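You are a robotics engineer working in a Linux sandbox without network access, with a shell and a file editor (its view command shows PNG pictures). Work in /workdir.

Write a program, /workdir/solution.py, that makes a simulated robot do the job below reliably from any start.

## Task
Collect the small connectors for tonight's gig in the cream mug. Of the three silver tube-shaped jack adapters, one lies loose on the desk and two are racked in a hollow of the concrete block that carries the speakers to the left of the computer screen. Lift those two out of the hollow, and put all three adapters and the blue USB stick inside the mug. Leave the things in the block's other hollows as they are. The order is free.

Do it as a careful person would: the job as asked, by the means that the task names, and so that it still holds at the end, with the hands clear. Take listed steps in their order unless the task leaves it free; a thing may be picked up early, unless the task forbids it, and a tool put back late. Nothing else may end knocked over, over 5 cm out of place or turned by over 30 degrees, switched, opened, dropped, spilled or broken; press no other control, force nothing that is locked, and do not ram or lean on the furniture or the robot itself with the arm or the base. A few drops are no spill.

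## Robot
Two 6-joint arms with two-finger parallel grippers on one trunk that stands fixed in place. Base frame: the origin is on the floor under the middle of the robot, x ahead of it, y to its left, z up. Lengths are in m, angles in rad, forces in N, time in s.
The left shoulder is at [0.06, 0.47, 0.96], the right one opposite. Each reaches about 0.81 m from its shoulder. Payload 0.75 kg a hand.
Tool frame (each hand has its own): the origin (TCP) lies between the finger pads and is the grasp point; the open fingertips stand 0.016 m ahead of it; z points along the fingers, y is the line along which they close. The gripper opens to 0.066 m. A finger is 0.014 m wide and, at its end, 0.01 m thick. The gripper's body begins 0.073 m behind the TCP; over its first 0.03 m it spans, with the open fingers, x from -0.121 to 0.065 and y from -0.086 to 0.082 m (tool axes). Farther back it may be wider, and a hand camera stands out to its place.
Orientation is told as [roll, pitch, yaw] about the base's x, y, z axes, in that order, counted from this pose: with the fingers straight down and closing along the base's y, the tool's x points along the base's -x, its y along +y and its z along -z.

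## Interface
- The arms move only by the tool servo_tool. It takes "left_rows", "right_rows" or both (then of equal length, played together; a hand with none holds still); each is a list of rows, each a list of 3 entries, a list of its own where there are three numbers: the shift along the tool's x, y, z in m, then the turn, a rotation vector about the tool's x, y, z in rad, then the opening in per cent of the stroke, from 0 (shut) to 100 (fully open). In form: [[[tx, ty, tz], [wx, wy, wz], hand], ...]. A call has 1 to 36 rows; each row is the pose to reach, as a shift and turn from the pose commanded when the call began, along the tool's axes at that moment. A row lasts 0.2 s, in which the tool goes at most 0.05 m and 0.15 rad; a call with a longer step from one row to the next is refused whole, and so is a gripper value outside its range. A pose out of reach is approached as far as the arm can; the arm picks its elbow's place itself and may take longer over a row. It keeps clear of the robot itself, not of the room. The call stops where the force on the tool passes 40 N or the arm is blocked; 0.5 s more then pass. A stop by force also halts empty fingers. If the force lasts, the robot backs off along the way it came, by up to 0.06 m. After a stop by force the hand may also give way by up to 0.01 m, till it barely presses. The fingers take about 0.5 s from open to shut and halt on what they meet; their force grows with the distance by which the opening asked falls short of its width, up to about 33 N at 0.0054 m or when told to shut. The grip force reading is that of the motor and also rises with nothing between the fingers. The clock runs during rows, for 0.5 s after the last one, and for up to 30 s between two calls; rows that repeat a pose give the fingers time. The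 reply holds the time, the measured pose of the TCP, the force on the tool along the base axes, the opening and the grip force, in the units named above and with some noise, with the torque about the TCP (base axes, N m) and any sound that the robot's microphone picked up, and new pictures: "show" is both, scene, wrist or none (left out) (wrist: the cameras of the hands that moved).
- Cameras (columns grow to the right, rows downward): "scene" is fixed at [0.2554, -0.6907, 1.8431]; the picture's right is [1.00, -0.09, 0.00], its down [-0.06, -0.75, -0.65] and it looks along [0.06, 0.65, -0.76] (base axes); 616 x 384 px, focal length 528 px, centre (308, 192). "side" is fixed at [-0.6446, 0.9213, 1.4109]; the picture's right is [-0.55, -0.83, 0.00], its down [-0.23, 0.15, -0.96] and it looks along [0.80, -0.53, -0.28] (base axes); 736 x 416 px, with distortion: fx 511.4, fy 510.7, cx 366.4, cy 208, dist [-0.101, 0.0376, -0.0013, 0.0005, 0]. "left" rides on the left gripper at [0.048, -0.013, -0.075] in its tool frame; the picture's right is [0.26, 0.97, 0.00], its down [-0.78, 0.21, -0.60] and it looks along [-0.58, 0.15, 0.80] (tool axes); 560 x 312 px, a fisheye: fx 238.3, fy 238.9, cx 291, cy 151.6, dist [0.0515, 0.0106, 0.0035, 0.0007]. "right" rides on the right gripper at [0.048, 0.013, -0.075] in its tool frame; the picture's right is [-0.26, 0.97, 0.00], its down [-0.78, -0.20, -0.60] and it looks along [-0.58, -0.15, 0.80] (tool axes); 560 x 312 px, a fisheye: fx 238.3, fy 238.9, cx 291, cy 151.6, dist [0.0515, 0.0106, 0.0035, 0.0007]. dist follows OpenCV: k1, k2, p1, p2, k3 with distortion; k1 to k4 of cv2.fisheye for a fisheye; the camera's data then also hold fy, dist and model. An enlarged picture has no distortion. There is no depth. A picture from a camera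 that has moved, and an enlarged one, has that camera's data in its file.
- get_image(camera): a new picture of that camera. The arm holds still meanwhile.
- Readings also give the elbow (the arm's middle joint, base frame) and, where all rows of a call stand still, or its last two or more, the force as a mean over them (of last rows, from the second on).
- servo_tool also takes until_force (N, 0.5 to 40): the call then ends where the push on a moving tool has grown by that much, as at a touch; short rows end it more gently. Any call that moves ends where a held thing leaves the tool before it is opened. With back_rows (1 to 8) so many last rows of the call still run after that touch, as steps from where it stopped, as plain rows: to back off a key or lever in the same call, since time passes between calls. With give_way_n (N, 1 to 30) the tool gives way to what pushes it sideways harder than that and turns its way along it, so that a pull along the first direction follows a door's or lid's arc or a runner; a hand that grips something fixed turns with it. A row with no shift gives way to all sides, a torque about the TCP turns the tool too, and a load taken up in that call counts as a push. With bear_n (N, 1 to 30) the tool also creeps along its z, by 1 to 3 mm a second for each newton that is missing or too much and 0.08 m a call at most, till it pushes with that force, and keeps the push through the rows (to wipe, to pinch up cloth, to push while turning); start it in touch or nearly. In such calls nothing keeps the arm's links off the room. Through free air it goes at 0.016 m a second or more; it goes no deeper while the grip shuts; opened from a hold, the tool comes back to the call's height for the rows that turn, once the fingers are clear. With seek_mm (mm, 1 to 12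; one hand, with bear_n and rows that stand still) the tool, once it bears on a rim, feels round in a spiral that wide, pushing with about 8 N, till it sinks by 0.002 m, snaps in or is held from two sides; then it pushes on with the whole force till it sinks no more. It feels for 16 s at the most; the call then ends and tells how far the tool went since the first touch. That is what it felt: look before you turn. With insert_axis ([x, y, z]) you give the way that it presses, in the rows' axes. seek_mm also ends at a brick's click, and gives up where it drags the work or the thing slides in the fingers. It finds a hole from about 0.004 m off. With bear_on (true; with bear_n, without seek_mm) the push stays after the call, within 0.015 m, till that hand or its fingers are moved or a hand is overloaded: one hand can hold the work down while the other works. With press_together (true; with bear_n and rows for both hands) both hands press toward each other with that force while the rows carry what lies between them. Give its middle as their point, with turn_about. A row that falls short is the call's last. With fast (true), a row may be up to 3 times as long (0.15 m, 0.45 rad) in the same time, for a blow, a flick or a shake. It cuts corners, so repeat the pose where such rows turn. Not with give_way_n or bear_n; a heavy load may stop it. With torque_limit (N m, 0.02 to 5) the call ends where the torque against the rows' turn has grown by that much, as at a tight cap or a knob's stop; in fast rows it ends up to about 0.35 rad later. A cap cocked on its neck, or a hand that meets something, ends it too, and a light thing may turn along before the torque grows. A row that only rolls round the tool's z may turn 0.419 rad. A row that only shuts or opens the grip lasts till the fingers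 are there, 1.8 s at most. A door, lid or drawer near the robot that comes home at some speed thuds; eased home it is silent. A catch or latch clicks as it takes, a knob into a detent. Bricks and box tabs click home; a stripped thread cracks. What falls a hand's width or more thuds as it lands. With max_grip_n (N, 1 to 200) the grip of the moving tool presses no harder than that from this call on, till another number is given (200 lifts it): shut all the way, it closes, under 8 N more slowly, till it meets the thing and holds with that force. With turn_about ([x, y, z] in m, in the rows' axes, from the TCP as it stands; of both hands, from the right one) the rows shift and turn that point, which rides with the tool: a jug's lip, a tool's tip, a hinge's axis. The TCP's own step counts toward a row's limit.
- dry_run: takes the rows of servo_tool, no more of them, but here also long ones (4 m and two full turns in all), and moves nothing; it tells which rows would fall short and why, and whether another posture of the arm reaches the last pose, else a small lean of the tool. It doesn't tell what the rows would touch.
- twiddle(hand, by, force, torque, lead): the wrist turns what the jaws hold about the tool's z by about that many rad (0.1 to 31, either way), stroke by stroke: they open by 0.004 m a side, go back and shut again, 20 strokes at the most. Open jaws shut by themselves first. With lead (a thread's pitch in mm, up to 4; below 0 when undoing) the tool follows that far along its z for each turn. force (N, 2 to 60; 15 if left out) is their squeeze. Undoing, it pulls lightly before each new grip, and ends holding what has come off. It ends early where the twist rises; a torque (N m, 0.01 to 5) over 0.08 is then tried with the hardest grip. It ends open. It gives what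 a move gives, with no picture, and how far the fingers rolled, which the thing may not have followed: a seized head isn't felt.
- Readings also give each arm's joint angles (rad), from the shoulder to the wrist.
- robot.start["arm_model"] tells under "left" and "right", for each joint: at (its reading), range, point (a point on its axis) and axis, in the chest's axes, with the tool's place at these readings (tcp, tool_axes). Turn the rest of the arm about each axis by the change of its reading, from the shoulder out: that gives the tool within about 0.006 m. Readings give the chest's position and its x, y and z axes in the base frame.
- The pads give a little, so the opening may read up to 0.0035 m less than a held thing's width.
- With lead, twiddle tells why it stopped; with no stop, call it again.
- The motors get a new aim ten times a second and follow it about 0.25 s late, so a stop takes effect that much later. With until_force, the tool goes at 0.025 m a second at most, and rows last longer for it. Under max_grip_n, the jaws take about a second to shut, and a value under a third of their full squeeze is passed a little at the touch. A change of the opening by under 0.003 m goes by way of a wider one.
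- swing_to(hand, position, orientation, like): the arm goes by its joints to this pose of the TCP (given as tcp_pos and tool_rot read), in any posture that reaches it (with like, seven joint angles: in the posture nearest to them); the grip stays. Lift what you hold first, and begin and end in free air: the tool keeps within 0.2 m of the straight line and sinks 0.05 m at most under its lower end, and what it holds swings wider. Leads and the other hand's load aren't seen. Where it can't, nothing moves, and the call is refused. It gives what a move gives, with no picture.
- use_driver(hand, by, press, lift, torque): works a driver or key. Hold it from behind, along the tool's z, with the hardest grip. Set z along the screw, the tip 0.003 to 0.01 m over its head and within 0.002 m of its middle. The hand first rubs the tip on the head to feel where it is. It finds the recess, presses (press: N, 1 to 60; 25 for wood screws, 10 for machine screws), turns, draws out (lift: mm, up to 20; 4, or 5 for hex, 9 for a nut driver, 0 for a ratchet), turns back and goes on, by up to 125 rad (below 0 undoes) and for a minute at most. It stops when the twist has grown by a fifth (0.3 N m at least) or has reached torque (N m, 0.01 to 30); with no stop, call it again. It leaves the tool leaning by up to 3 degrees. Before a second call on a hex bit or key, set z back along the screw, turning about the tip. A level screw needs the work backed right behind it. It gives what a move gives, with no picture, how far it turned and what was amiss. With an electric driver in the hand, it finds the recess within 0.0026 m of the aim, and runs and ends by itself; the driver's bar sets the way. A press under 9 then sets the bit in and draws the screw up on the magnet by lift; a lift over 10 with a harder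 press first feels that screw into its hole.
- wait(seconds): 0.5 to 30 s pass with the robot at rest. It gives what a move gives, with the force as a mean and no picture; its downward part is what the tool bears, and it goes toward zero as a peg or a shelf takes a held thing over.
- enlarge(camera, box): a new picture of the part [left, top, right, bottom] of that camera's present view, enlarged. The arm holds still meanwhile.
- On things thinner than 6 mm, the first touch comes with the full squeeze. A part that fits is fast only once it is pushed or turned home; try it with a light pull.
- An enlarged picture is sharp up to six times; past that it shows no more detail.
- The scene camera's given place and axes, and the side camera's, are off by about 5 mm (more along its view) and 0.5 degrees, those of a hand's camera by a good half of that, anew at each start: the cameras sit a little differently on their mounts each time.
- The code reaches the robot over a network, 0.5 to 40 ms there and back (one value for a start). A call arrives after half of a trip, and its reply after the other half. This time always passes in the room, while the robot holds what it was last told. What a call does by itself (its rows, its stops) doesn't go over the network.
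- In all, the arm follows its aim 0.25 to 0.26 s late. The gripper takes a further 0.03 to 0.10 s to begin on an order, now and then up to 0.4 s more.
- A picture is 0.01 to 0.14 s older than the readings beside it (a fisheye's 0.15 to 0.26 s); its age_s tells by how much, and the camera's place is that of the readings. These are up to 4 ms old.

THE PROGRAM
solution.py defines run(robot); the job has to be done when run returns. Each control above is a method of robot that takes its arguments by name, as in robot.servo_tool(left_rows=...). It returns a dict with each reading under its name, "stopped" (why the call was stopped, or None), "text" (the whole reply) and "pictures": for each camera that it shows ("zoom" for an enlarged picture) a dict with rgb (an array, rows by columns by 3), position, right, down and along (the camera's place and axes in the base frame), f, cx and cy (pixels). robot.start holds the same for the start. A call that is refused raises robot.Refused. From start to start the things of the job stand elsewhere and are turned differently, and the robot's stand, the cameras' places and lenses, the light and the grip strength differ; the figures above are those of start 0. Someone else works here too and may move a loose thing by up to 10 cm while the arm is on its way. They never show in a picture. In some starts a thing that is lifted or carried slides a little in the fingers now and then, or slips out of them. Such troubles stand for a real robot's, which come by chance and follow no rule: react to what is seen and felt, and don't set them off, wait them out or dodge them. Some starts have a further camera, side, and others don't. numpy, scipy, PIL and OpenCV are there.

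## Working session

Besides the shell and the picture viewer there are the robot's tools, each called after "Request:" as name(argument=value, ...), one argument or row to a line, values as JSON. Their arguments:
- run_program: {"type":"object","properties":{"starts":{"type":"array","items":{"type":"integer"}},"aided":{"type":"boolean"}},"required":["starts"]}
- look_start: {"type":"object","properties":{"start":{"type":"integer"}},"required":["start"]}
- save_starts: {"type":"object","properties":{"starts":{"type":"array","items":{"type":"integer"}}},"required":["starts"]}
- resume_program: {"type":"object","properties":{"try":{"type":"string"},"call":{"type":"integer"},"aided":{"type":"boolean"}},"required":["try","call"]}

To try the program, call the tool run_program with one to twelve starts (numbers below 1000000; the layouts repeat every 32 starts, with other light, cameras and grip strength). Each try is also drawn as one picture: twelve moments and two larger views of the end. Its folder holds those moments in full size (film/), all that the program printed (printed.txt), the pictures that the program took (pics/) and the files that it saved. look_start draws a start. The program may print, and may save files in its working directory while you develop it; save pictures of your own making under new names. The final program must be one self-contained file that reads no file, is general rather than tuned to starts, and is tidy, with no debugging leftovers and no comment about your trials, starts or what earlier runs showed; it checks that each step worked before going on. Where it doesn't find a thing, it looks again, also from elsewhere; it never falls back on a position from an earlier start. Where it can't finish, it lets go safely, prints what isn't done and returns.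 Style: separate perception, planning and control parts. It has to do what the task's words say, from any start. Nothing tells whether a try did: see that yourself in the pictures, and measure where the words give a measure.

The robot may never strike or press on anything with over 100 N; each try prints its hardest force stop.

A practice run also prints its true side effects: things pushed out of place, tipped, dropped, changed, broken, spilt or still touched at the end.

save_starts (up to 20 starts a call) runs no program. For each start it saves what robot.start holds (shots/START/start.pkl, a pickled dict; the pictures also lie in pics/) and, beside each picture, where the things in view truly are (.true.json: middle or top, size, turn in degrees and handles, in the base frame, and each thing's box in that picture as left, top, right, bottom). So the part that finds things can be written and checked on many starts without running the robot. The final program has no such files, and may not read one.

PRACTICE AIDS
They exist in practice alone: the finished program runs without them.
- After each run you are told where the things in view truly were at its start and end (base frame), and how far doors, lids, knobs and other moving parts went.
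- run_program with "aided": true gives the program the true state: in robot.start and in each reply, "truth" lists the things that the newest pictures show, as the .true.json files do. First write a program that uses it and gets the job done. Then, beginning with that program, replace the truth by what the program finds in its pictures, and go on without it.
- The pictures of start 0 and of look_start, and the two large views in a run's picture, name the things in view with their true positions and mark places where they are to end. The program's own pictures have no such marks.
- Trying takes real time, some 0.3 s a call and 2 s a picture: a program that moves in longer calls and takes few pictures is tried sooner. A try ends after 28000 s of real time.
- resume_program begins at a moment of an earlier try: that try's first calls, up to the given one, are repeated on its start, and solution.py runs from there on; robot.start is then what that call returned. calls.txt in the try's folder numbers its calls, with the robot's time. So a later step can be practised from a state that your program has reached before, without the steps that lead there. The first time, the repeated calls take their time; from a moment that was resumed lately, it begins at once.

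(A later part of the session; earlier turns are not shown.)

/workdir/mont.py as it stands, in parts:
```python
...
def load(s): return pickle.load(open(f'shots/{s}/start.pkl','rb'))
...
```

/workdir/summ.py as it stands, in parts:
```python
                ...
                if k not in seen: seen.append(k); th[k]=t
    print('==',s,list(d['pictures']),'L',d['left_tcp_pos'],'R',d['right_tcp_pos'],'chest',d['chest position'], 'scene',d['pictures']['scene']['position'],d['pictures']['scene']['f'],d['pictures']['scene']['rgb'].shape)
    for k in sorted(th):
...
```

View /workdir/tmp/scene_a.png

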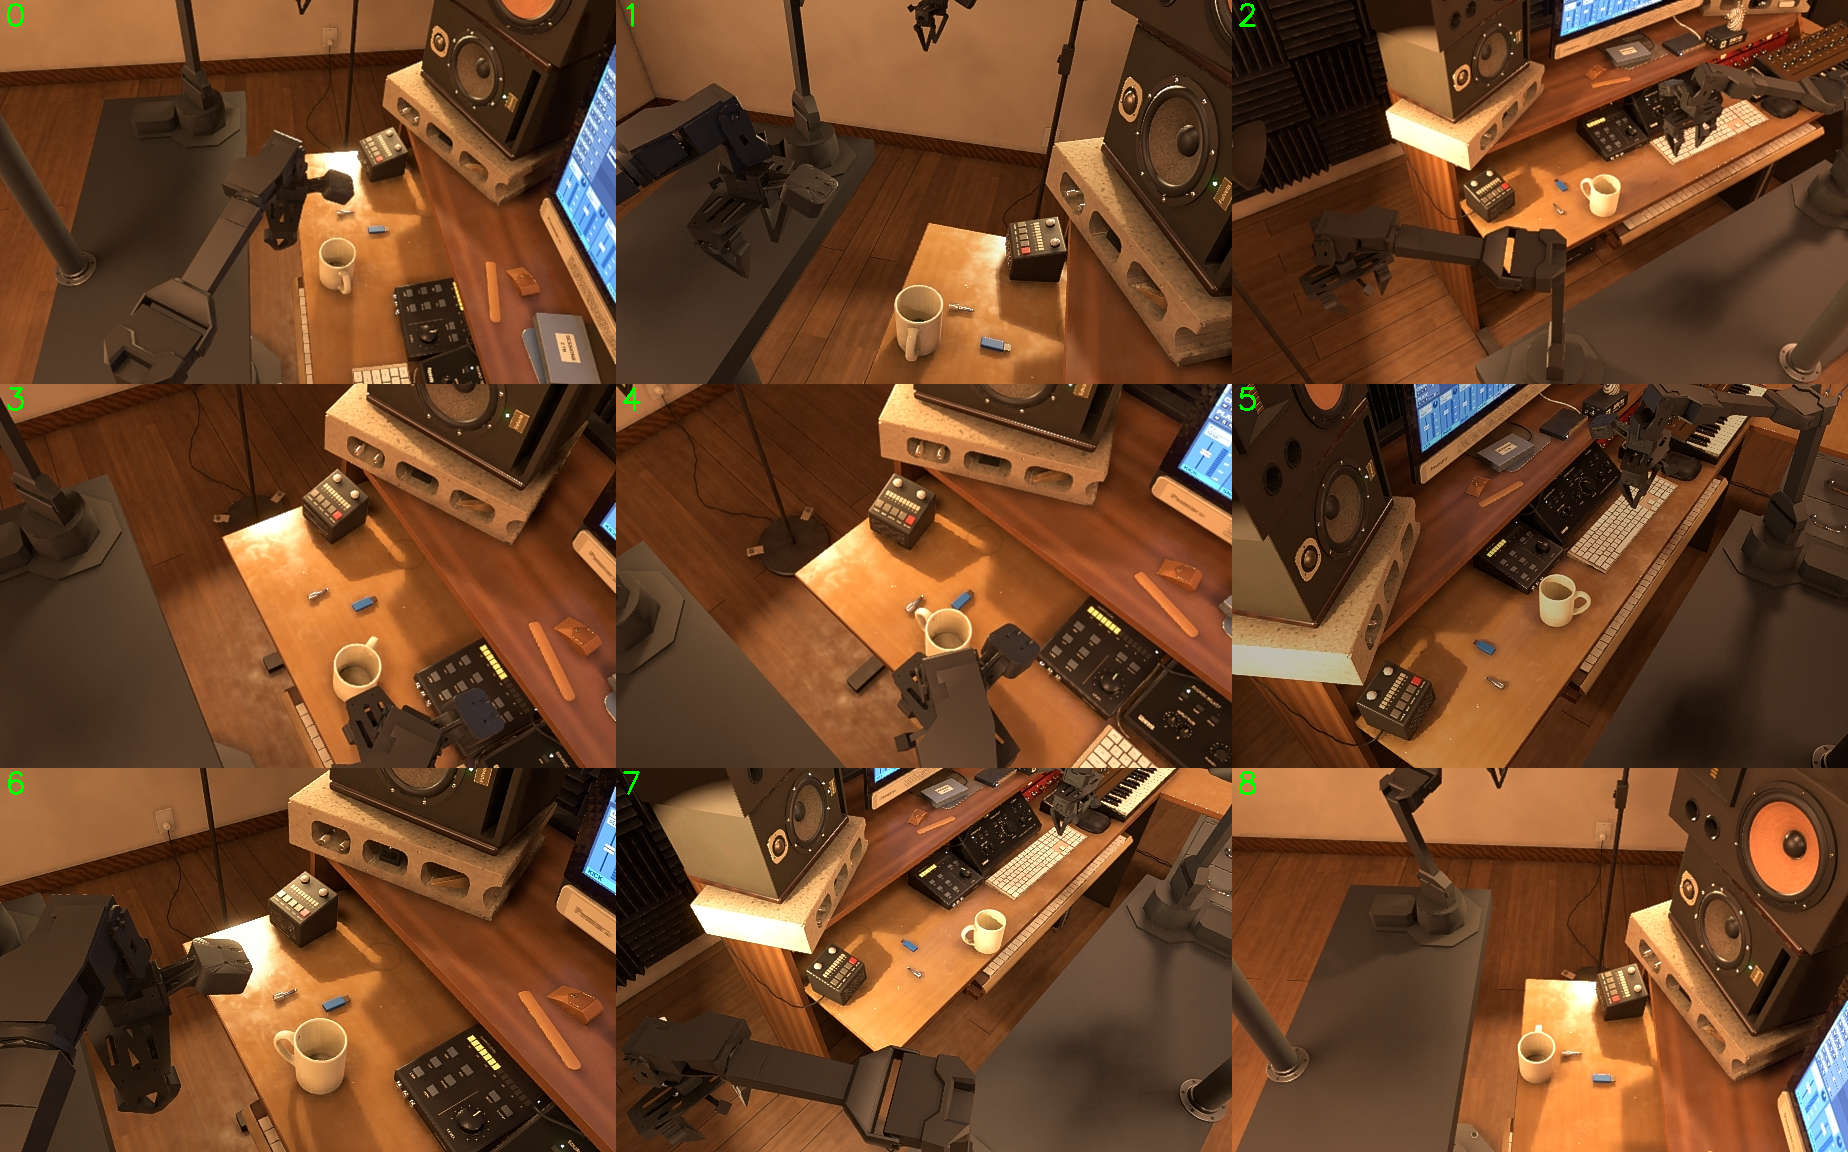

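```bash
cd /workdir; cat > solution.py <<'E'
import numpy as np, cv2, pickle
def proj(p,X):
    d=np.array(X)-p['position']
    return p['cx']+p['f']*d@p['right']/(d@p['along']), p['cy']+p['f']*d@p['down']/(d@p['along'])
def run(robot):
    p=robot.start['pictures']['scene']
    print([a for a in dir(robot) if not a.startswith('_')])
    tr=robot.start['truth']
    print(type(tr))
    things=tr if isinstance(tr,list) else tr['things']
    for t in things:
        if 'size' in t: print(t)
    ad=[t for t in things if t['name']=='jack adapter']
    rack=np.mean([t['centre'] for t in ad if t['centre'][2]>.9],0)
    loose=[t['centre'] for t in ad if t['centre'][2]<.9][0]
    for X,w in ((rack,51),(rack+[.05,-.09,0],130),(np.array(loose)+[.035,-.03,0],51)):
        u,v=proj(p,X)
        r=robot.enlarge(camera='scene',box=[int(u-w),int(v-w*.62),int(u+w),int(v+w*.62)])
        print(r['text'], {k:(v if k!='rgb' else v.shape) for k,v in r['pictures']['zoom'].items()})
E
```

```text
(no output)
```

Request:
run_program(
  starts=[6],
  aided=true,
)

```text
start 6: the program ran to its end; ended at 0 s after 3 calls; force stops 0; side effects: none; picture: runs/003_start6/film.png
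truly, at the start (base frame, m): jack adapter middle [0.692, 0.283, 1.0], turned -58.0 degrees; mug middle [0.488, -0.03, 0.847], turned 132.0 degrees; jack adapter middle [0.714, 0.25, 1.0], turned -60.0 degrees; jack adapter middle [0.524, 0.13, 0.806], turned -90.0 degrees; usb stick middle [0.596, 0.07, 0.804], turned -90.0 degrees; floor lamp switch middle [0.635, 0.93, 0.991], turned to 24.0 degrees (shut 0.0, open 24.0); piano f 2 key middle [0.441, -0.119, 0.73], turned to -0.0 degrees (shut 0.0, open 3.0); piano e 2 key middle [0.442, -0.097, 0.73], turned to -0.0 degrees (shut 0.0, open 3.0); piano g 2 key middle [0.442, -0.143, 0.73], turned to -0.0 degrees (shut 0.0, open 3.0); ctrl key middle [0.49, -0.289, 0.807], slid to -0.0 (shut 0.0, open 0.002); piano a 2 key middle [0.442, -0.167, 0.73], turned to -0.0 degrees (shut 0.0, open 3.0); piano d 2 key middle [0.443, -0.072, 0.731], turned to -0.0 degrees (shut 0.0, open 3.0); piano c 2 key middle [0.442, -0.048, 0.73], turned to -0.0 degrees (shut 0.0, open 3.0); piano b 2 key middle [0.441, -0.191, 0.73], turned to -0.0 degrees (shut 0.0, open 3.0); fn key middle [0.489, -0.313, 0.807], slid to -0.0 (shut 0.0, open 0.002); piano c 3 key middle [0.442, -0.213, 0.73], turned to -0.0 degrees (shut 0.0, open 3.0)
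truly, at the end (base frame, m): jack adapter middle [0.692, 0.283, 1.0], turned -58.0 degrees; mug middle [0.488, -0.03, 0.847], turned 132.0 degrees; jack adapter middle [0.714, 0.25, 1.0], turned -60.0 degrees; jack adapter middle [0.524, 0.13, 0.806], turned -90.0 degrees; usb stick middle [0.596, 0.07, 0.804], turned -90.0 degrees; floor lamp switch middle [0.635, 0.93, 0.991], turned to 24.0 degrees (shut 0.0, open 24.0); piano f 2 key middle [0.441, -0.119, 0.73], turned to -0.0 degrees (shut 0.0, open 3.0); piano e 2 key middle [0.442, -0.097, 0.73], turned to -0.0 degrees (shut 0.0, open 3.0); piano g 2 key middle [0.442, -0.143, 0.73], turned to -0.0 degrees (shut 0.0, open 3.0); ctrl key middle [0.49, -0.289, 0.807], slid to -0.0 (shut 0.0, open 0.002); piano a 2 key middle [0.442, -0.167, 0.73], turned to -0.0 degrees (shut 0.0, open 3.0); piano d 2 key middle [0.443, -0.072, 0.731], turned to -0.0 degrees (shut 0.0, open 3.0); piano c 2 key middle [0.442, -0.048, 0.73], turned to -0.0 degrees (shut 0.0, open 3.0); piano b 2 key middle [0.441, -0.191, 0.73], turned to -0.0 degrees (shut 0.0, open 3.0); fn key middle [0.489, -0.313, 0.807], slid to -0.0 (shut 0.0, open 0.002); piano c 3 key middle [0.442, -0.213, 0.73], turned to -0.0 degrees (shut 0.0, open 3.0)
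truly, parts that move: floor lamp switch turns from 0 (shut) to 24 (open) degrees: 24 at the start, 24 to 24 on the way, 24 at the end; piano f 2 key turns from 0 (shut) to 3 (open) degrees: -0 at the start, -0 to -0 on the way, -0 at the end; piano e 2 key turns from 0 (shut) to 3 (open) degrees: -0 at the start, -0 to -0 on the way, -0 at the end; piano g 2 key turns from 0 (shut) to 3 (open) degrees: -0 at the start, -0 to -0 on the way, -0 at the end; ctrl key slides from 0 (shut) to 2 (open) mm: -0 at the start, -0 to -0 on the way, -0 at the end; piano a 2 key turns from 0 (shut) to 3 (open) degrees: -0 at the start, -0 to -0 on the way, -0 at the end; piano d 2 key turns from 0 (shut) to 3 (open) degrees: -0 at the start, -0 to -0 on the way, -0 at the end; piano c 2 key turns from 0 (shut) to 3 (open) degrees: -0 at the start, -0 to -0 on the way, -0 at the end
['Refused', 'start']
<class 'list'>
{'name': 'jack adapter', 'centre': [0.692, 0.283, 1.0], 'size': [0.013, 0.011, 0.048], 'yaw': -58.0, 'tilt': 90, 'foot_top_z': [0.994, 1.005]}
{'name': 'mug', 'centre': [0.488, -0.03, 0.847], 'size': [0.116, 0.078, 0.095], 'yaw': 132.0, 'tilt': 0, 'foot_top_z': [0.8, 0.895], 'handles': [[0.452, 0.01, 0.855]]}
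{'name': 'jack adapter', 'centre': [0.714, 0.25, 1.0], 'size': [0.013, 0.011, 0.048], 'yaw': -60.0, 'tilt': 90, 'foot_top_z': [0.994, 1.005]}
{'name': 'jack adapter', 'centre': [0.524, 0.13, 0.806], 'size': [0.013, 0.011, 0.048], 'yaw': -90.0, 'tilt': 90, 'foot_top_z': [0.8, 0.811]}
{'name': 'usb stick', 'centre': [0.596, 0.07, 0.804], 'size': [0.018, 0.009, 0.052], 'yaw': -90.0, 'tilt': 90, 'foot_top_z': [0.8, 0.809]}
6.04 times; it has an f, cx and cy of its own {'position': array([ 0.2708, -0.4416,  1.5332]), 'right': array([ 0.8823, -0.4707,  0.    ]), 'down': array([-0.3355, -0.6288, -0.7015]), 'along': array([ 0.3302,  0.6189, -0.7127]), 'f': 3185.8, 'cx': 151.0, 'cy': 913.7, 'age_s': 0.032, 'rgb': (384, 616, 3)}
2.37 times; it has an f, cx and cy of its own {'position': array([ 0.2708, -0.4416,  1.5332]), 'right': array([ 0.8823, -0.4707,  0.    ]), 'down': array([-0.3355, -0.6288, -0.7015]), 'along': array([ 0.3302,  0.6189, -0.7127]), 'f': 1249.8, 'cx': 127.9, 'cy': 432.5, 'age_s': 0.019, 'rgb': (384, 616, 3)}
6.00 times; it has an f, cx and cy of its own {'position': array([ 0.2708, -0.4416,  1.5332]), 'right': array([ 0.8823, -0.4707,  0.    ]), 'down': array([-0.3355, -0.6288, -0.7015]), 'along': array([ 0.3302,  0.6189, -0.7127]), 'f': 3165.1, 'cx': 314.0, 'cy': -48.0, 'age_s': 0.039, 'rgb': (384, 616, 3)}
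```

```bash
cd /workdir; ls -R runs/003_start6; cat runs/003_start6/calls.txt; python3 -c "
import cv2,glob,numpy as np
fs=sorted(glob.glob('runs/003_start6/pics/*zoom*.png'))
ims=[cv2.resize(cv2.imread(f),None,fx=1.5,fy=1.5,interpolation=cv2.INTER_CUBIC) for f in fs]
cv2.imwrite('tmp/z.png',np.vstack([np.hstack(ims[:2]),np.hstack([ims[2],ims[2]*0])]))
"
```

```text
runs/003_start6:
calls.txt
film
film.png
pics
printed.txt
solution.py

runs/003_start6/film:
00_0s.png
01_0s.png
02_0s.png
03_0s.png
04_0s.png
05_0s.png
06_0s.png
07_0s.png
08_0s.png
09_0s.png
10_0s.png
11_0s.png

runs/003_start6/pics:
000_left.json
000_left.png
000_right.json
000_right.png
000_scene.json
000_scene.png
000_side.json
000_side.png
001_zoom.json
001_zoom.png
002_zoom.json
002_zoom.png
003_zoom.json
003_zoom.png
1 0.1 s enlarge
2 0.1 s enlarge
3 0.1 s enlarge
```

View /workdir/tmp/z.png

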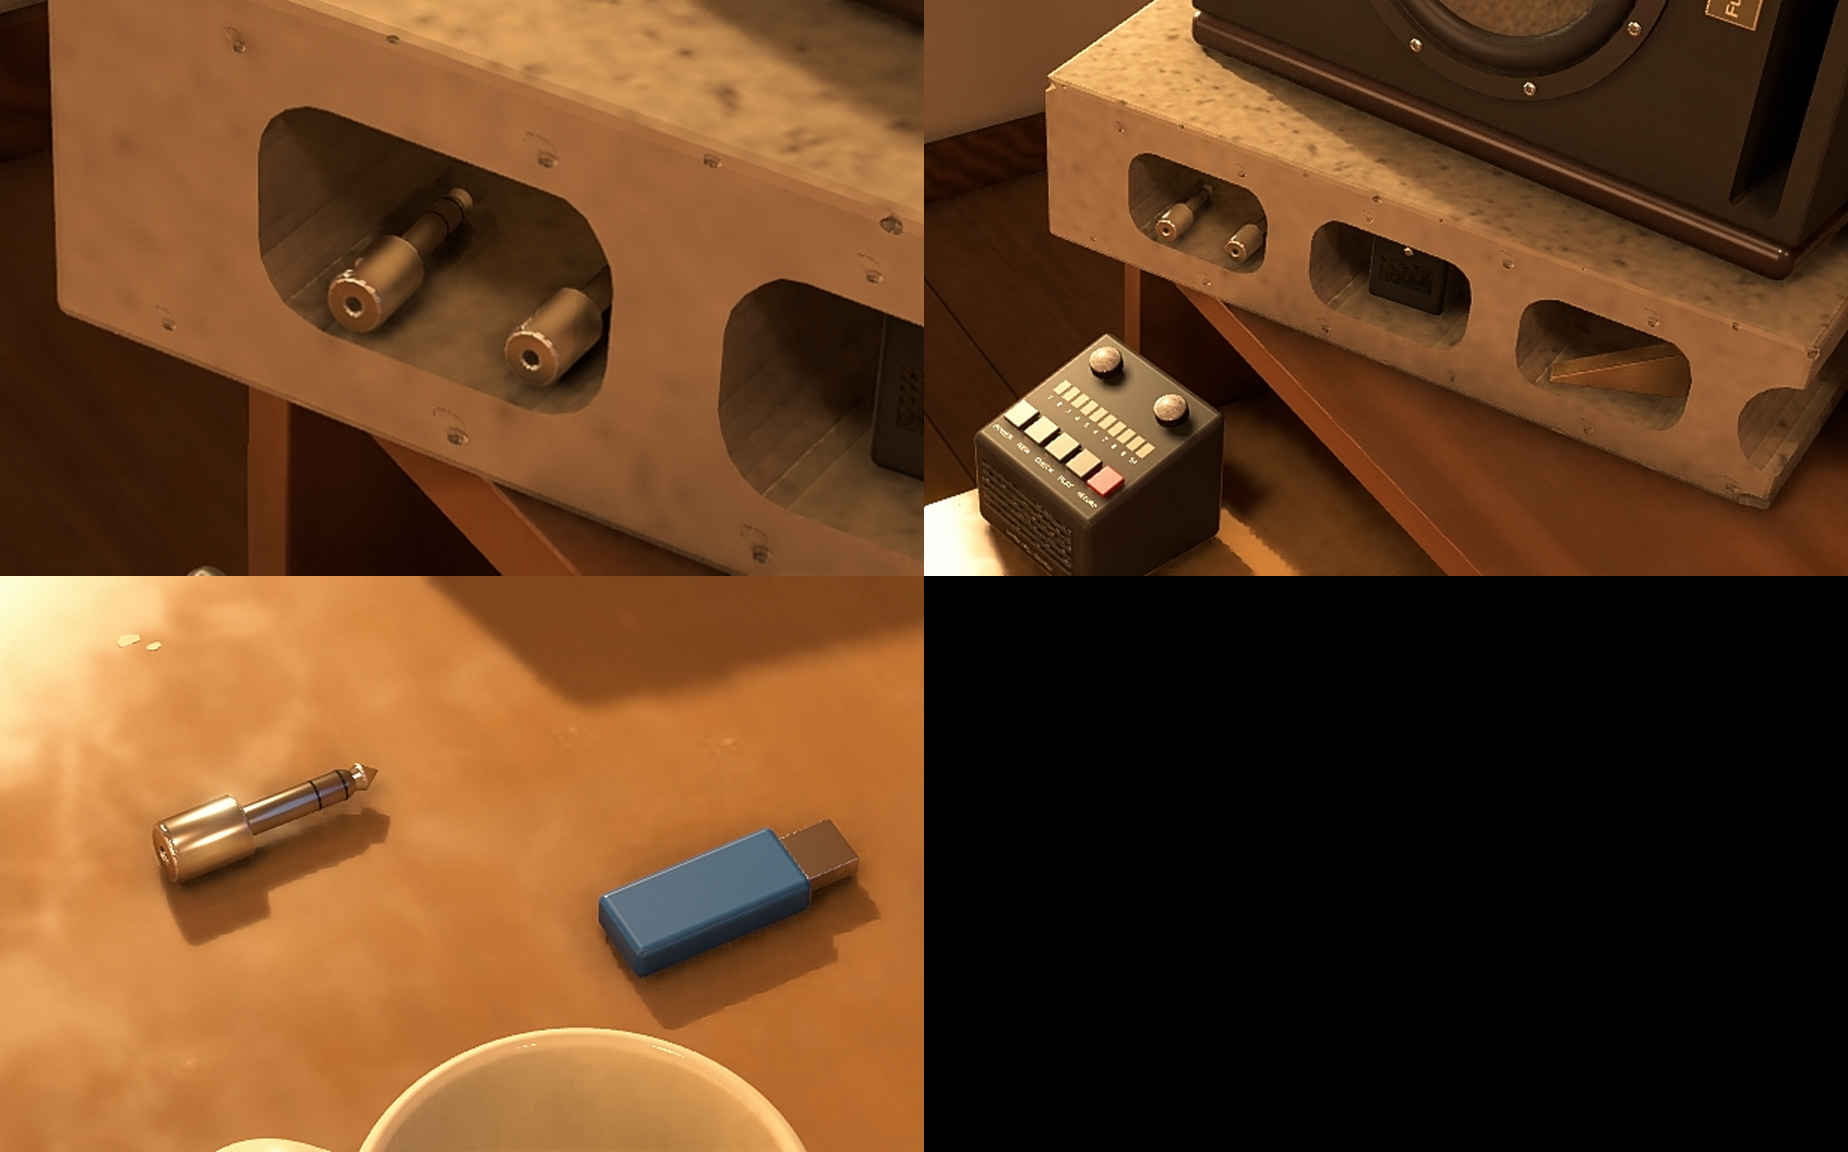

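```bash
cd /workdir; python3 -c "
import pickle,cv2,numpy as np
ims=[]
for s in range(32):
    d=pickle.load(open(f'shots/{s}/start.pkl','rb'))
    p=d['pictures']['side']; l=d['pictures']['left']
    print(s,p['position'],p['f'],p['rgb'].shape,'|',l['f'],l['cx'],l['cy'],l['rgb'].shape,l['dist'], d['arm_model']['left']['point'][1])
for s in (1,2,3,20,25,16):
    d=pickle.load(open(f'shots/{s}/start.pkl','rb'))
    ims.append(d['pictures']['left']['rgb'][:,:,::-1])
cv2.imwrite('tmp/z.png',np.vstack([np.hstack(ims[:3]),np.hstack(ims[3:])]))
"
```

```text
0 [-0.6446  0.9213  1.4109] 511.4 (416, 736, 3) | 238.3 291.0 151.6 (312, 560, 3) [0.0515 0.0106 0.0035 0.0007] [0.06, 0.47, 0.0]
1 [-0.1778  0.8983  1.3108] 511.4 (416, 736, 3) | 238.3 291.0 151.6 (312, 560, 3) [0.0515 0.0106 0.0035 0.0007] [0.06, 0.47, 0.0]
2 [ 0.5967 -0.5048  1.314 ] 511.4 (416, 736, 3) | 238.3 291.0 151.6 (312, 560, 3) [0.0515 0.0106 0.0035 0.0007] [0.06, 0.47, 0.0]
3 [-0.2856  0.6723  1.3369] 501.2 (416, 736, 3) | 238.3 291.0 151.6 (312, 560, 3) [0.0515 0.0106 0.0035 0.0007] [0.06, 0.47, 0.0]
4 [ 0.624  -0.5627  1.2629] 502.8 (416, 736, 3) | 238.3 291.0 151.6 (312, 560, 3) [0.0515 0.0106 0.0035 0.0007] [0.06, 0.47, 0.0]
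5 [ 0.338  -0.6328  1.2127] 511.4 (416, 736, 3) | 238.3 291.0 151.6 (312, 560, 3) [0.0515 0.0106 0.0035 0.0007] [0.06, 0.47, 0.0]
6 [-0.4926  1.0183  1.3517] 511.4 (416, 736, 3) | 238.3 291.0 151.6 (312, 560, 3) [0.0515 0.0106 0.0035 0.0007] [0.06, 0.47, 0.0]
7 [ 0.4756 -0.7289  1.1514] 511.4 (416, 736, 3) | 238.3 291.0 151.6 (312, 560, 3) [0.0515 0.0106 0.0035 0.0007] [0.06, 0.47, 0.0]
8 [-0.4593  0.7055  1.321 ] 506.2 (416, 736, 3) | 238.3 291.0 151.6 (312, 560, 3) [0.0515 0.0106 0.0035 0.0007] [0.06, 0.47, 0.0]
9 [-0.7857  1.2225  1.6258] 511.4 (416, 736, 3) | 238.3 291.0 151.6 (312, 560, 3) [0.0515 0.0106 0.0035 0.0007] [0.06, 0.47, 0.0]
10 [ 0.712  -1.1959  1.6334] 511.4 (416, 736, 3) | 238.3 291.0 151.6 (312, 560, 3) [0.0515 0.0106 0.0035 0.0007] [0.06, 0.47, 0.0]
11 [ 0.519  -0.6043  1.1673] 479.7 (416, 736, 3) | 238.3 291.0 151.6 (312, 560, 3) [0.0515 0.0106 0.0035 0.0007] [0.06, 0.47, 0.0]
12 [ 0.0832 -0.8412  1.503 ] 511.4 (416, 736, 3) | 238.3 291.0 151.6 (312, 560, 3) [0.0515 0.0106 0.0035 0.0007] [0.06, 0.47, 0.0]
13 [ 0.2004 -0.6056  1.2465] 511.4 (416, 736, 3) | 238.3 291.0 151.6 (312, 560, 3) [0.0515 0.0106 0.0035 0.0007] [0.06, 0.47, 0.0]
14 [ 0.013  -0.8601  1.3786] 511.4 (416, 736, 3) | 238.3 291.0 151.6 (312, 560, 3) [0.0515 0.0106 0.0035 0.0007] [0.06, 0.47, 0.0]
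15 [ 0.3681 -0.8978  1.3725] 511.4 (416, 736, 3) | 238.3 291.0 151.6 (312, 560, 3) [0.0515 0.0106 0.0035 0.0007] [0.06, 0.47, 0.0]
16 [-0.7222  0.9572  1.4468] 511.4 (416, 736, 3) | 238.3 291.0 151.6 (312, 560, 3) [0.0515 0.0106 0.0035 0.0007] [0.06, 0.47, 0.0]
17 [ 0.2069 -0.5273  1.2196] 511.4 (416, 736, 3) | 238.3 291.0 151.6 (312, 560, 3) [0.0515 0.0106 0.0035 0.0007] [0.06, 0.47, 0.0]
18 [ 0.3205 -0.5476  1.3633] 511.4 (416, 736, 3) | 238.3 291.0 151.6 (312, 560, 3) [0.0515 0.0106 0.0035 0.0007] [0.06, 0.47, 0.0]
19 [-0.0432 -0.4225  1.3786] 511.4 (416, 736, 3) | 238.3 291.0 151.6 (312, 560, 3) [0.0515 0.0106 0.0035 0.0007] [0.06, 0.47, 0.0]
20 [-0.2605  0.4711  1.2412] 511.4 (416, 736, 3) | 238.3 291.0 151.6 (312, 560, 3) [0.0515 0.0106 0.0035 0.0007] [0.06, 0.47, 0.0]
21 [-0.291   0.7532  1.3025] 511.4 (416, 736, 3) | 238.3 291.0 151.6 (312, 560, 3) [0.0515 0.0106 0.0035 0.0007] [0.06, 0.47, 0.0]
22 [ 0.0454 -0.7818  1.508 ] 511.4 (416, 736, 3) | 238.3 291.0 151.6 (312, 560, 3) [0.0515 0.0106 0.0035 0.0007] [0.06, 0.47, 0.0]
23 [-0.0989  0.9751  1.1837] 511.4 (416, 736, 3) | 238.3 291.0 151.6 (312, 560, 3) [0.0515 0.0106 0.0035 0.0007] [0.06, 0.47, 0.0]
24 [ 0.2672 -1.0644  1.3246] 511.4 (416, 736, 3) | 238.3 291.0 151.6 (312, 560, 3) [0.0515 0.0106 0.0035 0.0007] [0.06, 0.47, 0.0]
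25 [-0.3995  0.6788  1.2577] 511.4 (416, 736, 3) | 238.3 291.0 151.6 (312, 560, 3) [0.0515 0.0106 0.0035 0.0007] [0.06, 0.47, 0.0]
26 [ 0.5832 -0.9096  1.2837] 511.4 (416, 736, 3) | 238.3 291.0 151.6 (312, 560, 3) [0.0515 0.0106 0.0035 0.0007] [0.06, 0.47, 0.0]
27 [ 0.1529 -0.5485  1.1856] 493.3 (416, 736, 3) | 238.3 291.0 151.6 (312, 560, 3) [0.0515 0.0106 0.0035 0.0007] [0.06, 0.47, 0.0]
28 [ 0.2063 -0.9244  1.5078] 511.4 (416, 736, 3) | 238.3 291.0 151.6 (312, 560, 3) [0.0515 0.0106 0.0035 0.0007] [0.06, 0.47, 0.0]
29 [ 0.5251 -0.9335  1.2862] 511.4 (416, 736, 3) | 238.3 291.0 151.6 (312, 560, 3) [0.0515 0.0106 0.0035 0.0007] [0.06, 0.47, 0.0]
30 [ 0.5278 -0.5701  1.297 ] 511.4 (416, 736, 3) | 238.3 291.0 151.6 (312, 560, 3) [0.0515 0.0106 0.0035 0.0007] [0.06, 0.47, 0.0]
31 [ 0.2929 -0.5529  1.3707] 511.4 (416, 736, 3) | 238.3 291.0 151.6 (312, 560, 3) [0.0515 0.0106 0.0035 0.0007] [0.06, 0.47, 0.0]
```

View /workdir/tmp/z.png

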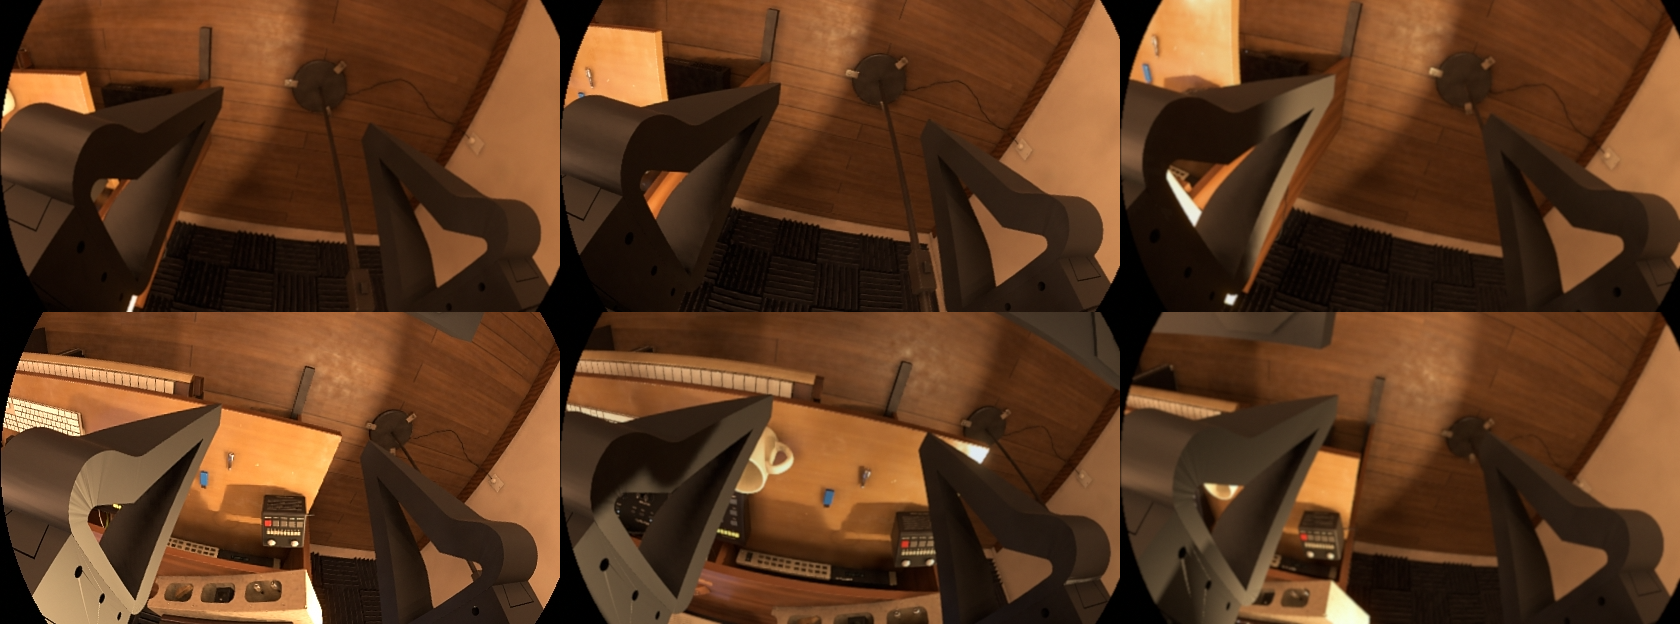

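```bash
cd /workdir; mkdir -p dev; cat > dev/xlib.py <<'E'
import numpy as np, cv2, pickle, time
from scipy.spatial.transform import Rotation as Rot
np.set_printoptions(precision=4,suppress=True,linewidth=160)
R0=np.diag([-1.,1.,-1.])
def unit(v):
    v=np.asarray(v,float); return v/np.linalg.norm(v)
def rv(v): return Rot.from_rotvec(v).as_matrix()
def lg(R): return Rot.from_matrix(R).as_rotvec()
def rpy(r,p,y): return Rot.from_euler('xyz',[r,p,y],degrees=True).as_matrix()@R0
def frame(z,y):
    z=unit(z); y=np.asarray(y,float); y=unit(y-z*(y@z)); return np.column_stack([np.cross(y,z),y,z])
def proj(p,X):
    d=np.atleast_2d(X)-p['position']
    x,y,z=d@p['right'],d@p['down'],d@p['along']
    if p.get('model')=='fisheye':
        r=np.hypot(x,y); th=np.arctan2(r,z); k=p['dist']
        td=th*(1+k[0]*th**2+k[1]*th**4+k[2]*th**6+k[3]*th**8); a,b=x/r*td,y/r*td
    else:
        a,b=x/z,y/z
        if p.get('model')=='radial':
            k1,k2,p1,p2,k3=p['dist']; r2=a*a+b*b; s=1+k1*r2+k2*r2**2+k3*r2**3
            a,b=a*s+2*p1*a*b+p2*(r2+2*a*a),b*s+p1*(r2+2*b*b)+2*p2*a*b
    o=np.column_stack([p['cx']+p['f']*a,p['cy']+p.get('fy',p['f'])*b])
    return o[0] if np.ndim(X)==1 else o
class Arm:
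    def __init__(s,robot,hand,log):
        s.robot=robot; s.hand=hand; s.log=log; s.take(robot.start); s.cp,s.cR=s.p.copy(),s.R.copy(); s.grip=100
    def take(s,r):
        s.r=r; s.p=np.array(r[s.hand+'_tcp_pos']); s.R=Rot.from_euler('xyz',r[s.hand+'_tool_rot']).as_matrix()@R0
        s.q=np.array(r[s.hand+'_joint angles'])
    def rows(s,dp,dw,step=.04,astep=.12,hold=1):
        n=int(max(1,np.ceil(np.linalg.norm(dp)/step),np.ceil(np.linalg.norm(dw)/astep)))
        return [[list(dp*i/n),list(dw*i/n),s.grip] for i in range(1,n+1)]+[[list(dp),list(dw),s.grip]]*hold
    def cmd(s,p,R,step=.04,astep=.12,hold=1,**k):
        dp=s.cR.T@(np.asarray(p)-s.cp); dw=lg(s.cR.T@R)
        r=s.robot.servo_tool(**{s.hand+'_rows':s.rows(dp,dw,step,astep,hold)},**k)
        s.cp=np.asarray(p,float); s.cR=R; s.take(r)
        if r['stopped']: print('STOP',r['stopped'])
        s.log.append(('move',s.hand,s.cp.copy(),s.cR.copy(),{a:b for a,b in r.items() if a!='pictures'}))
        return r
    def go(s,p,R,fix=1,**k):
        r=s.cmd(p,R,**k)
        for i in range(fix):
            r=s.cmd(s.cp+(np.asarray(p)-s.p),R@s.R.T@s.cR)
        return r
    def set_grip(s,g,**k):
        s.grip=g; return s.cmd(s.cp,s.cR,hold=2,**k)
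    def rep(s,tag=''):
        print(tag,'p',s.p,'dp mm',(s.p-s.cp)*1e3,'dR deg',np.degrees(lg(s.R@s.cR.T)),'q',s.q,'F',s.r[s.hand+'_force'],'open',s.r[s.hand+'_opening'])
class Ex:
    def __init__(s,robot):
        s.robot=robot; s.log=[]; s.L=Arm(robot,'left',s.log); s.Rt=Arm(robot,'right',s.log); s.pics=[]
    def keep(s,tag,p,r):
        p=dict(p); p['tag']=tag; p['tcp']=s.L.p.copy(); p['R']=s.L.R.copy(); p['q']=s.L.q.copy(); p['open']=r.get('left_opening',s.L.r['left_opening']); s.pics.append(p); return p
    def pic(s,cam,tag=''):
        r=s.robot.get_image(camera=cam); return s.keep(tag,r['pictures'][cam],r)
    def zoom(s,cam,box,tag=''):
        r=s.robot.enlarge(camera=cam,box=[int(b) for b in box]); return s.keep(tag,r['pictures']['zoom'],r)
    def zoom_at(s,cam,X,w,tag=''):
        p=s.robot.start['pictures'][cam]; u,v=proj(p,np.asarray(X)); H,W=p['rgb'].shape[:2]; h=w*H/W
        u=np.clip(u,w,W-w); v=np.clip(v,h,H-h)
        return s.zoom(cam,[u-w,v-h,u+w,v+h],tag)
    def save(s):
        pickle.dump({'pics':s.pics,'log':s.log,'start':dict(s.robot.start)},open('data.pkl','wb'))
E
cat > dev/e1.py <<'E'
def run(robot):
    e=Ex(robot); L=e.L
    e.Rt.go([.25,-.55,1.15],rpy(0,0,0),fix=0); e.Rt.rep('R')
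    L.go([.35,.4,1.12],rpy(0,-30,-10),fix=0); L.rep()
    sc=robot.start['pictures']['scene']
    P=np.array([.50,.08,1.03])
    v=unit(P-sc['position']); z=unit(np.cross(v,[0,0,1]))
    up=np.cross(z,v); 
    for k,y in enumerate((v,-up,-v,up)):
        pass
    R=frame(z,v)
    for k,a in enumerate((0,90,180,90,0,-90)):
        Rk=R@rv([0,0,np.radians(a)])
        if k in(3,4): L.go(P,Rk,fix=0); continue
        L.go(P,Rk,fix=1); L.rep(a)
        e.zoom_at('scene',P-z*.1,190,f'body{a}')
        e.zoom_at('scene',P-z*.03,65,f'open{a}')
        L.set_grip(25); L.rep()
        e.zoom_at('scene',P-z*.02,51,f'part{a}')
        L.set_grip(100)
    e.save()
E
cat dev/xlib.py dev/e1.py > solution.py
```

```text
(no output)
```

Request:
run_program(
  starts=[6],
)

```text
start 6: the program ran to its end; ended at 42 s after 32 calls; force stops 0; side effects: none; picture: runs/004_start6/film.png
truly, at the start (base frame, m): jack adapter middle [0.692, 0.283, 1.0], turned -58.0 degrees; mug middle [0.488, -0.03, 0.847], turned 132.0 degrees; jack adapter middle [0.714, 0.25, 1.0], turned -60.0 degrees; jack adapter middle [0.524, 0.13, 0.806], turned -90.0 degrees; usb stick middle [0.596, 0.07, 0.804], turned -90.0 degrees; floor lamp switch middle [0.635, 0.93, 0.991], turned to 24.0 degrees (shut 0.0, open 24.0); piano f 2 key middle [0.441, -0.119, 0.73], turned to -0.0 degrees (shut 0.0, open 3.0); piano e 2 key middle [0.442, -0.097, 0.73], turned to -0.0 degrees (shut 0.0, open 3.0); piano g 2 key middle [0.442, -0.143, 0.73], turned to -0.0 degrees (shut 0.0, open 3.0); ctrl key middle [0.49, -0.289, 0.807], slid to -0.0 (shut 0.0, open 0.002); piano a 2 key middle [0.442, -0.167, 0.73], turned to -0.0 degrees (shut 0.0, open 3.0); piano d 2 key middle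 [0.443, -0.072, 0.731], turned to -0.0 degrees (shut 0.0, open 3.0); piano c 2 key middle [0.442, -0.048, 0.73], turned to -0.0 degrees (shut 0.0, open 3.0); piano b 2 key middle [0.441, -0.191, 0.73], turned to -0.0 degrees (shut 0.0, open 3.0); fn key middle [0.489, -0.313, 0.807], slid to -0.0 (shut 0.0, open 0.002); piano c 3 key middle [0.442, -0.213, 0.73], turned to -0.0 degrees (shut 0.0, open 3.0)
truly, at the end (base frame, m): jack adapter middle [0.692, 0.283, 1.0], turned -58.0 degrees; mug middle [0.488, -0.03, 0.847], turned 132.0 degrees; jack adapter middle [0.714, 0.25, 1.0], turned -60.0 degrees; jack adapter middle [0.524, 0.13, 0.806], turned -90.0 degrees; usb stick middle [0.596, 0.07, 0.804], turned -90.0 degrees; recorder record button middle [0.622, 0.242, 0.875], slid to -0.0 (shut 0.0, open 0.002); recorder play button middle [0.618, 0.26, 0.875], slid to -0.0 (shut 0.0, open 0.002); recorder check button middle [0.614, 0.278, 0.875], slid to -0.0 (shut 0.0, open 0.002); recorder new button middle [0.61, 0.296, 0.875], slid to -0.0 (shut 0.0, open 0.002); recorder power button middle [0.606, 0.314, 0.875], slid to -0.0 (shut 0.0, open 0.002); portable recorder middle [0.638, 0.283, 0.848], turned -78.0 degrees; pocket tuner middle [0.761, 0.176, 1.013], turned -59.0 degrees; wooden wedge middle [0.801, 0.069, 1.006], turned -130.0 degrees; concrete block middle [0.843, 0.219, 1.018], turned -62.0 degrees; piano c 2 key middle [0.442, -0.048, 0.73], turned to -0.0 degrees (shut 0.0, open 3.0); left key middle [0.483, -0.561, 0.807], slid to -0.0 (shut 0.0, open 0.002)
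truly, parts that move: floor lamp switch turns from 0 (shut) to 24 (open) degrees: 24 at the start, 24 to 24 on the way, 24 at the end; piano f 2 key turns from 0 (shut) to 3 (open) degrees: -0 at the start, -0 to -0 on the way, -0 at the end; piano e 2 key turns from 0 (shut) to 3 (open) degrees: -0 at the start, -0 to -0 on the way, -0 at the end; piano g 2 key turns from 0 (shut) to 3 (open) degrees: -0 at the start, -0 to -0 on the way, -0 at the end; ctrl key slides from 0 (shut) to 2 (open) mm: -0 at the start, -0 to -0 on the way, -0 at the end; piano a 2 key turns from 0 (shut) to 3 (open) degrees: -0 at the start, -0 to -0 on the way, -0 at the end; piano d 2 key turns from 0 (shut) to 3 (open) degrees: -0 at the start, -0 to -0 on the way, -0 at the end; piano c 2 key turns from 0 (shut) to 3 (open) degrees: -0 at the start, -0 to -0 on the way, -0 at the end
R p [ 0.2473 -0.5512  1.1463] dp mm [-2.7 -1.2 -3.7] dR deg [ 1.0886 -0.2865  0.0027] q [-0.428 -0.464  0.     1.726  0.021  1.883 -0.422] F [-6.9, 4.2, -11.9] open 0.066
 p [0.3509 0.3993 1.1165] dp mm [ 0.9 -0.7 -3.5] dR deg [0.8909 0.4573 0.1409] q [ 0.283 -0.513  0.     1.95  -0.07   1.197  0.113] F [12.0, -0.7, 10.4] open 0.0658
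0 p [0.4726 0.1364 1.0409] dp mm [-56.5 117.6  21.5] dR deg [21.8474 16.4681 -2.5769] q [ 0.826  0.127  0.     2.04  -2.293  0.539  3.063] F [-8.2, 11.7, 1.3] open 0.0658
 p [0.4735 0.136  1.0415] dp mm [-55.6 117.2  22.1] dR deg [21.8435 16.5818 -2.2654] q [ 0.827  0.129  0.     2.035 -2.281  0.541  3.053] F [-8.1, 9.8, 0.6] open 0.0165
90 p [0.4793 0.106  0.9992] dp mm [-67.4 130.4   3.7] dR deg [22.34   16.8171 -2.2889] q [ 0.881  0.384  0.     2.016 -2.538  0.946  1.897] F [-7.5, 11.2, 4.8] open 0.0656
 p [0.4796 0.1047 0.9994] dp mm [-67.1 129.1   3.9] dR deg [22.1998 16.646  -2.2584] q [ 0.883  0.389  0.     2.011 -2.534  0.951  1.897] F [-5.5, 8.9, 5.4] open 0.0165
180 p [0.4782 0.1053 0.9998] dp mm [-67.2 130.5   4. ] dR deg [22.1998 16.9812 -2.3583] q [ 0.881  0.379  0.     2.019 -2.545  0.939  0.337] F [-7.9, 11.5, 5.2] open 0.0654
 p [0.4777 0.1045 1.0002] dp mm [-67.7 129.7   4.4] dR deg [22.0782 16.7651 -2.1693] q [ 0.883  0.38   0.     2.018 -2.545  0.944  0.337] F [-7.0, 11.2, 4.9] open 0.0168
-90 p [0.4543 0.1857 1.0666] dp mm [-91.5 211.4  72.7] dR deg [ 86.6409  16.9601 -15.783 ] q [ 0.75  -0.084  0.     2.03  -1.265  0.325  3.053] F [-1.0, -1.3, -6.1] open 0.0658
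 p [0.4546 0.1858 1.0676] dp mm [-91.2 211.5  73.7] dR deg [ 86.148   17.2365 -15.9254] q [ 0.749 -0.086  0.     2.026 -1.246  0.325  3.046] F [-0.6, 0.2, -5.8] open 0.017
```

View /workdir/runs/004_start6/film.png

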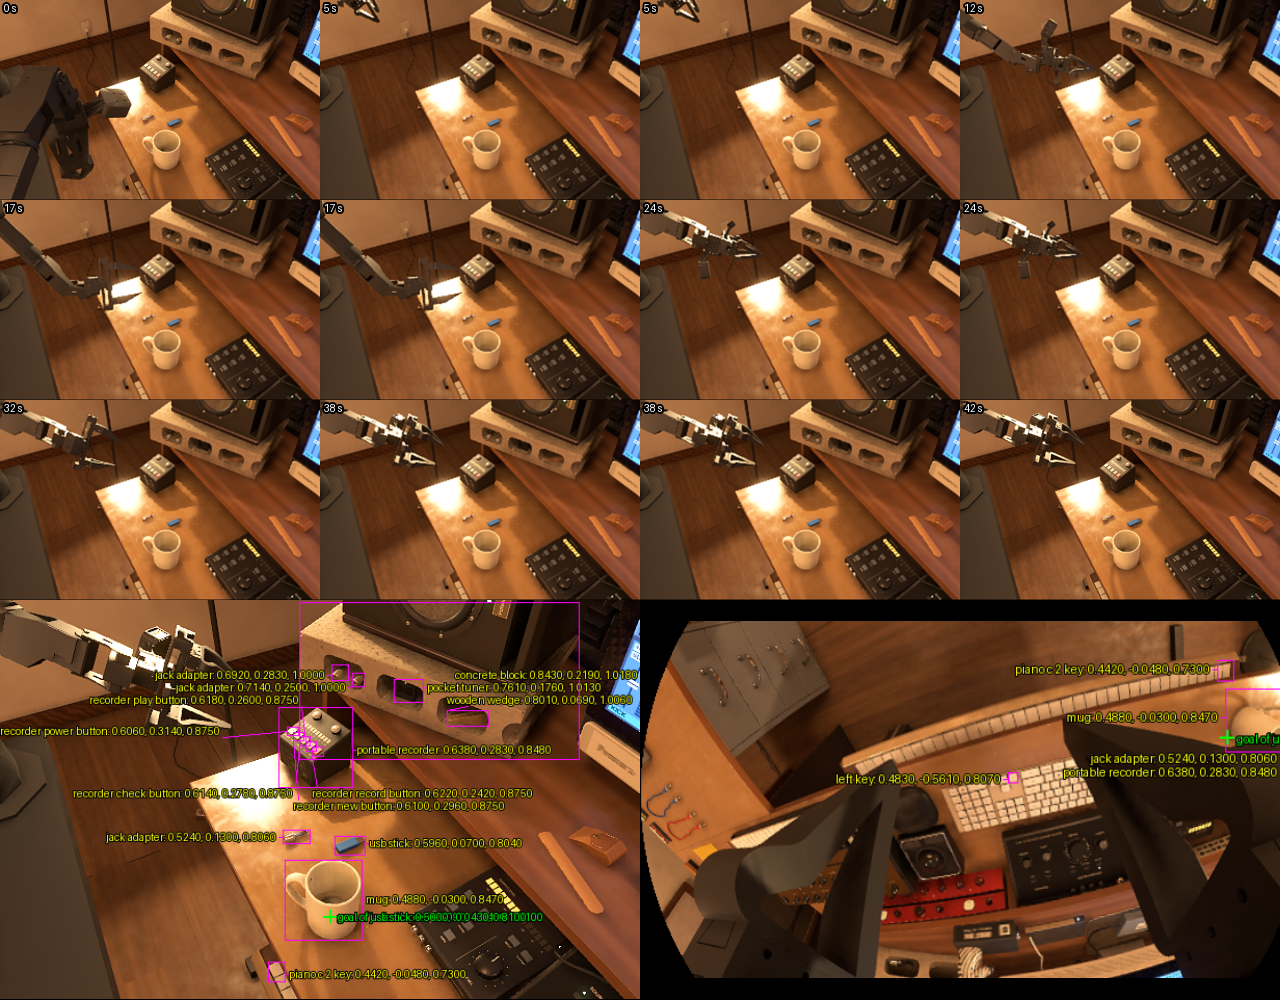

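```bash
cd /workdir; ls runs/004_start6; python3 -c "
import pickle
d=pickle.load(open('runs/004_start6/data.pkl','rb'))
for l in d['log'][2:4]: print(l[4]['text'][:900]); print()
import cv2,numpy as np
ims=[p['rgb'][:,:,::-1] for p in d['pics'][:9]]
ims=[cv2.resize(i,(616,384)) for i in ims]
im=np.vstack([np.hstack(ims[i:i+3]) for i in (0,3,6)])
cv2.imwrite('tmp/z.png',(255*(im/255.)**.7).astype(np.uint8))
"
```

```text
calls.txt
data.pkl
film
film.png
pics
printed.txt
solution.py
time: 8.0
left_tcp_pos: [0.4709, 0.1412, 1.0406]
left_tool_rot: [-1.203, -0.932, 0.843]
left_force: [-8.2, 10.7, 2.1]
left_ft_torque: [0.06, 0.4, -0.23]
left_opening: 0.0658
left_gripper_force: 0.1
left_joint angles: [0.817, 0.11, 0.0, 2.056, -2.297, 0.518, 3.06]
left_elbow: [0.1233, 0.4045, 1.2508]
left hand out of reach, approached as far as the arm can: row 10 (row 10: joint 6 at its end (1 is at the shoulder); short by 0.033 m and 0.122 rad)
right_tcp_pos: [0.2475, -0.5516, 1.1471]
right_tool_rot: [0.019, -0.007, 0.0]
right_force: [-3.9, 3.0, -5.0]
right_ft_torque: [-0.14, -0.13, -0.08]
right_opening: 0.066
right_gripper_force: 0.0
right_joint angles: [-0.429, -0.463, 0.0, 1.723, 0.021, 1.885, -0.424]
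right_elbow: [-0.0108, -0.4401, 1.2564]
left joints allow a turn about the tool's z of: [6.109, 0.0]
chest position: [0.0001, -0.0, 0.9598]
chest axes: [[1.0, 0.0, 0.0], [0.0, 1.0, 0.0]

time: 8.7
left_tcp_pos: [0.4726, 0.1364, 1.0409]
left_tool_rot: [-1.227, -0.934, 0.869]
left_force: [-8.2, 11.7, 1.3]
left_ft_torque: [0.17, 0.28, -0.36]
left_opening: 0.0658
left_gripper_force: 0.0
left_joint angles: [0.826, 0.127, 0.0, 2.04, -2.293, 0.539, 3.063]
left_elbow: [0.1237, 0.3978, 1.2484]
left hand out of reach, approached as far as the arm can: row 1 (row 1: joint 6 at its end (1 is at the shoulder); short by 0.019 m and 0.07 rad)
right_tcp_pos: [0.2475, -0.5516, 1.1471]
right_tool_rot: [0.019, -0.007, 0.0]
right_force: [-3.0, 1.4, -4.5]
right_ft_torque: [-0.17, -0.13, -0.07]
right_opening: 0.066
right_gripper_force: 0.1
right_joint angles: [-0.429, -0.463, 0.0, 1.723, 0.021, 1.885, -0.424]
right_elbow: [-0.0108, -0.4401, 1.2564]
left joints allow a turn about the tool's z of: [6.109, 0.0]
chest position: [0.0001, -0.0, 0.9598]
chest axes: [[1.0, 0.0, 0.0], [0.0, 1.0, 0.0],
```

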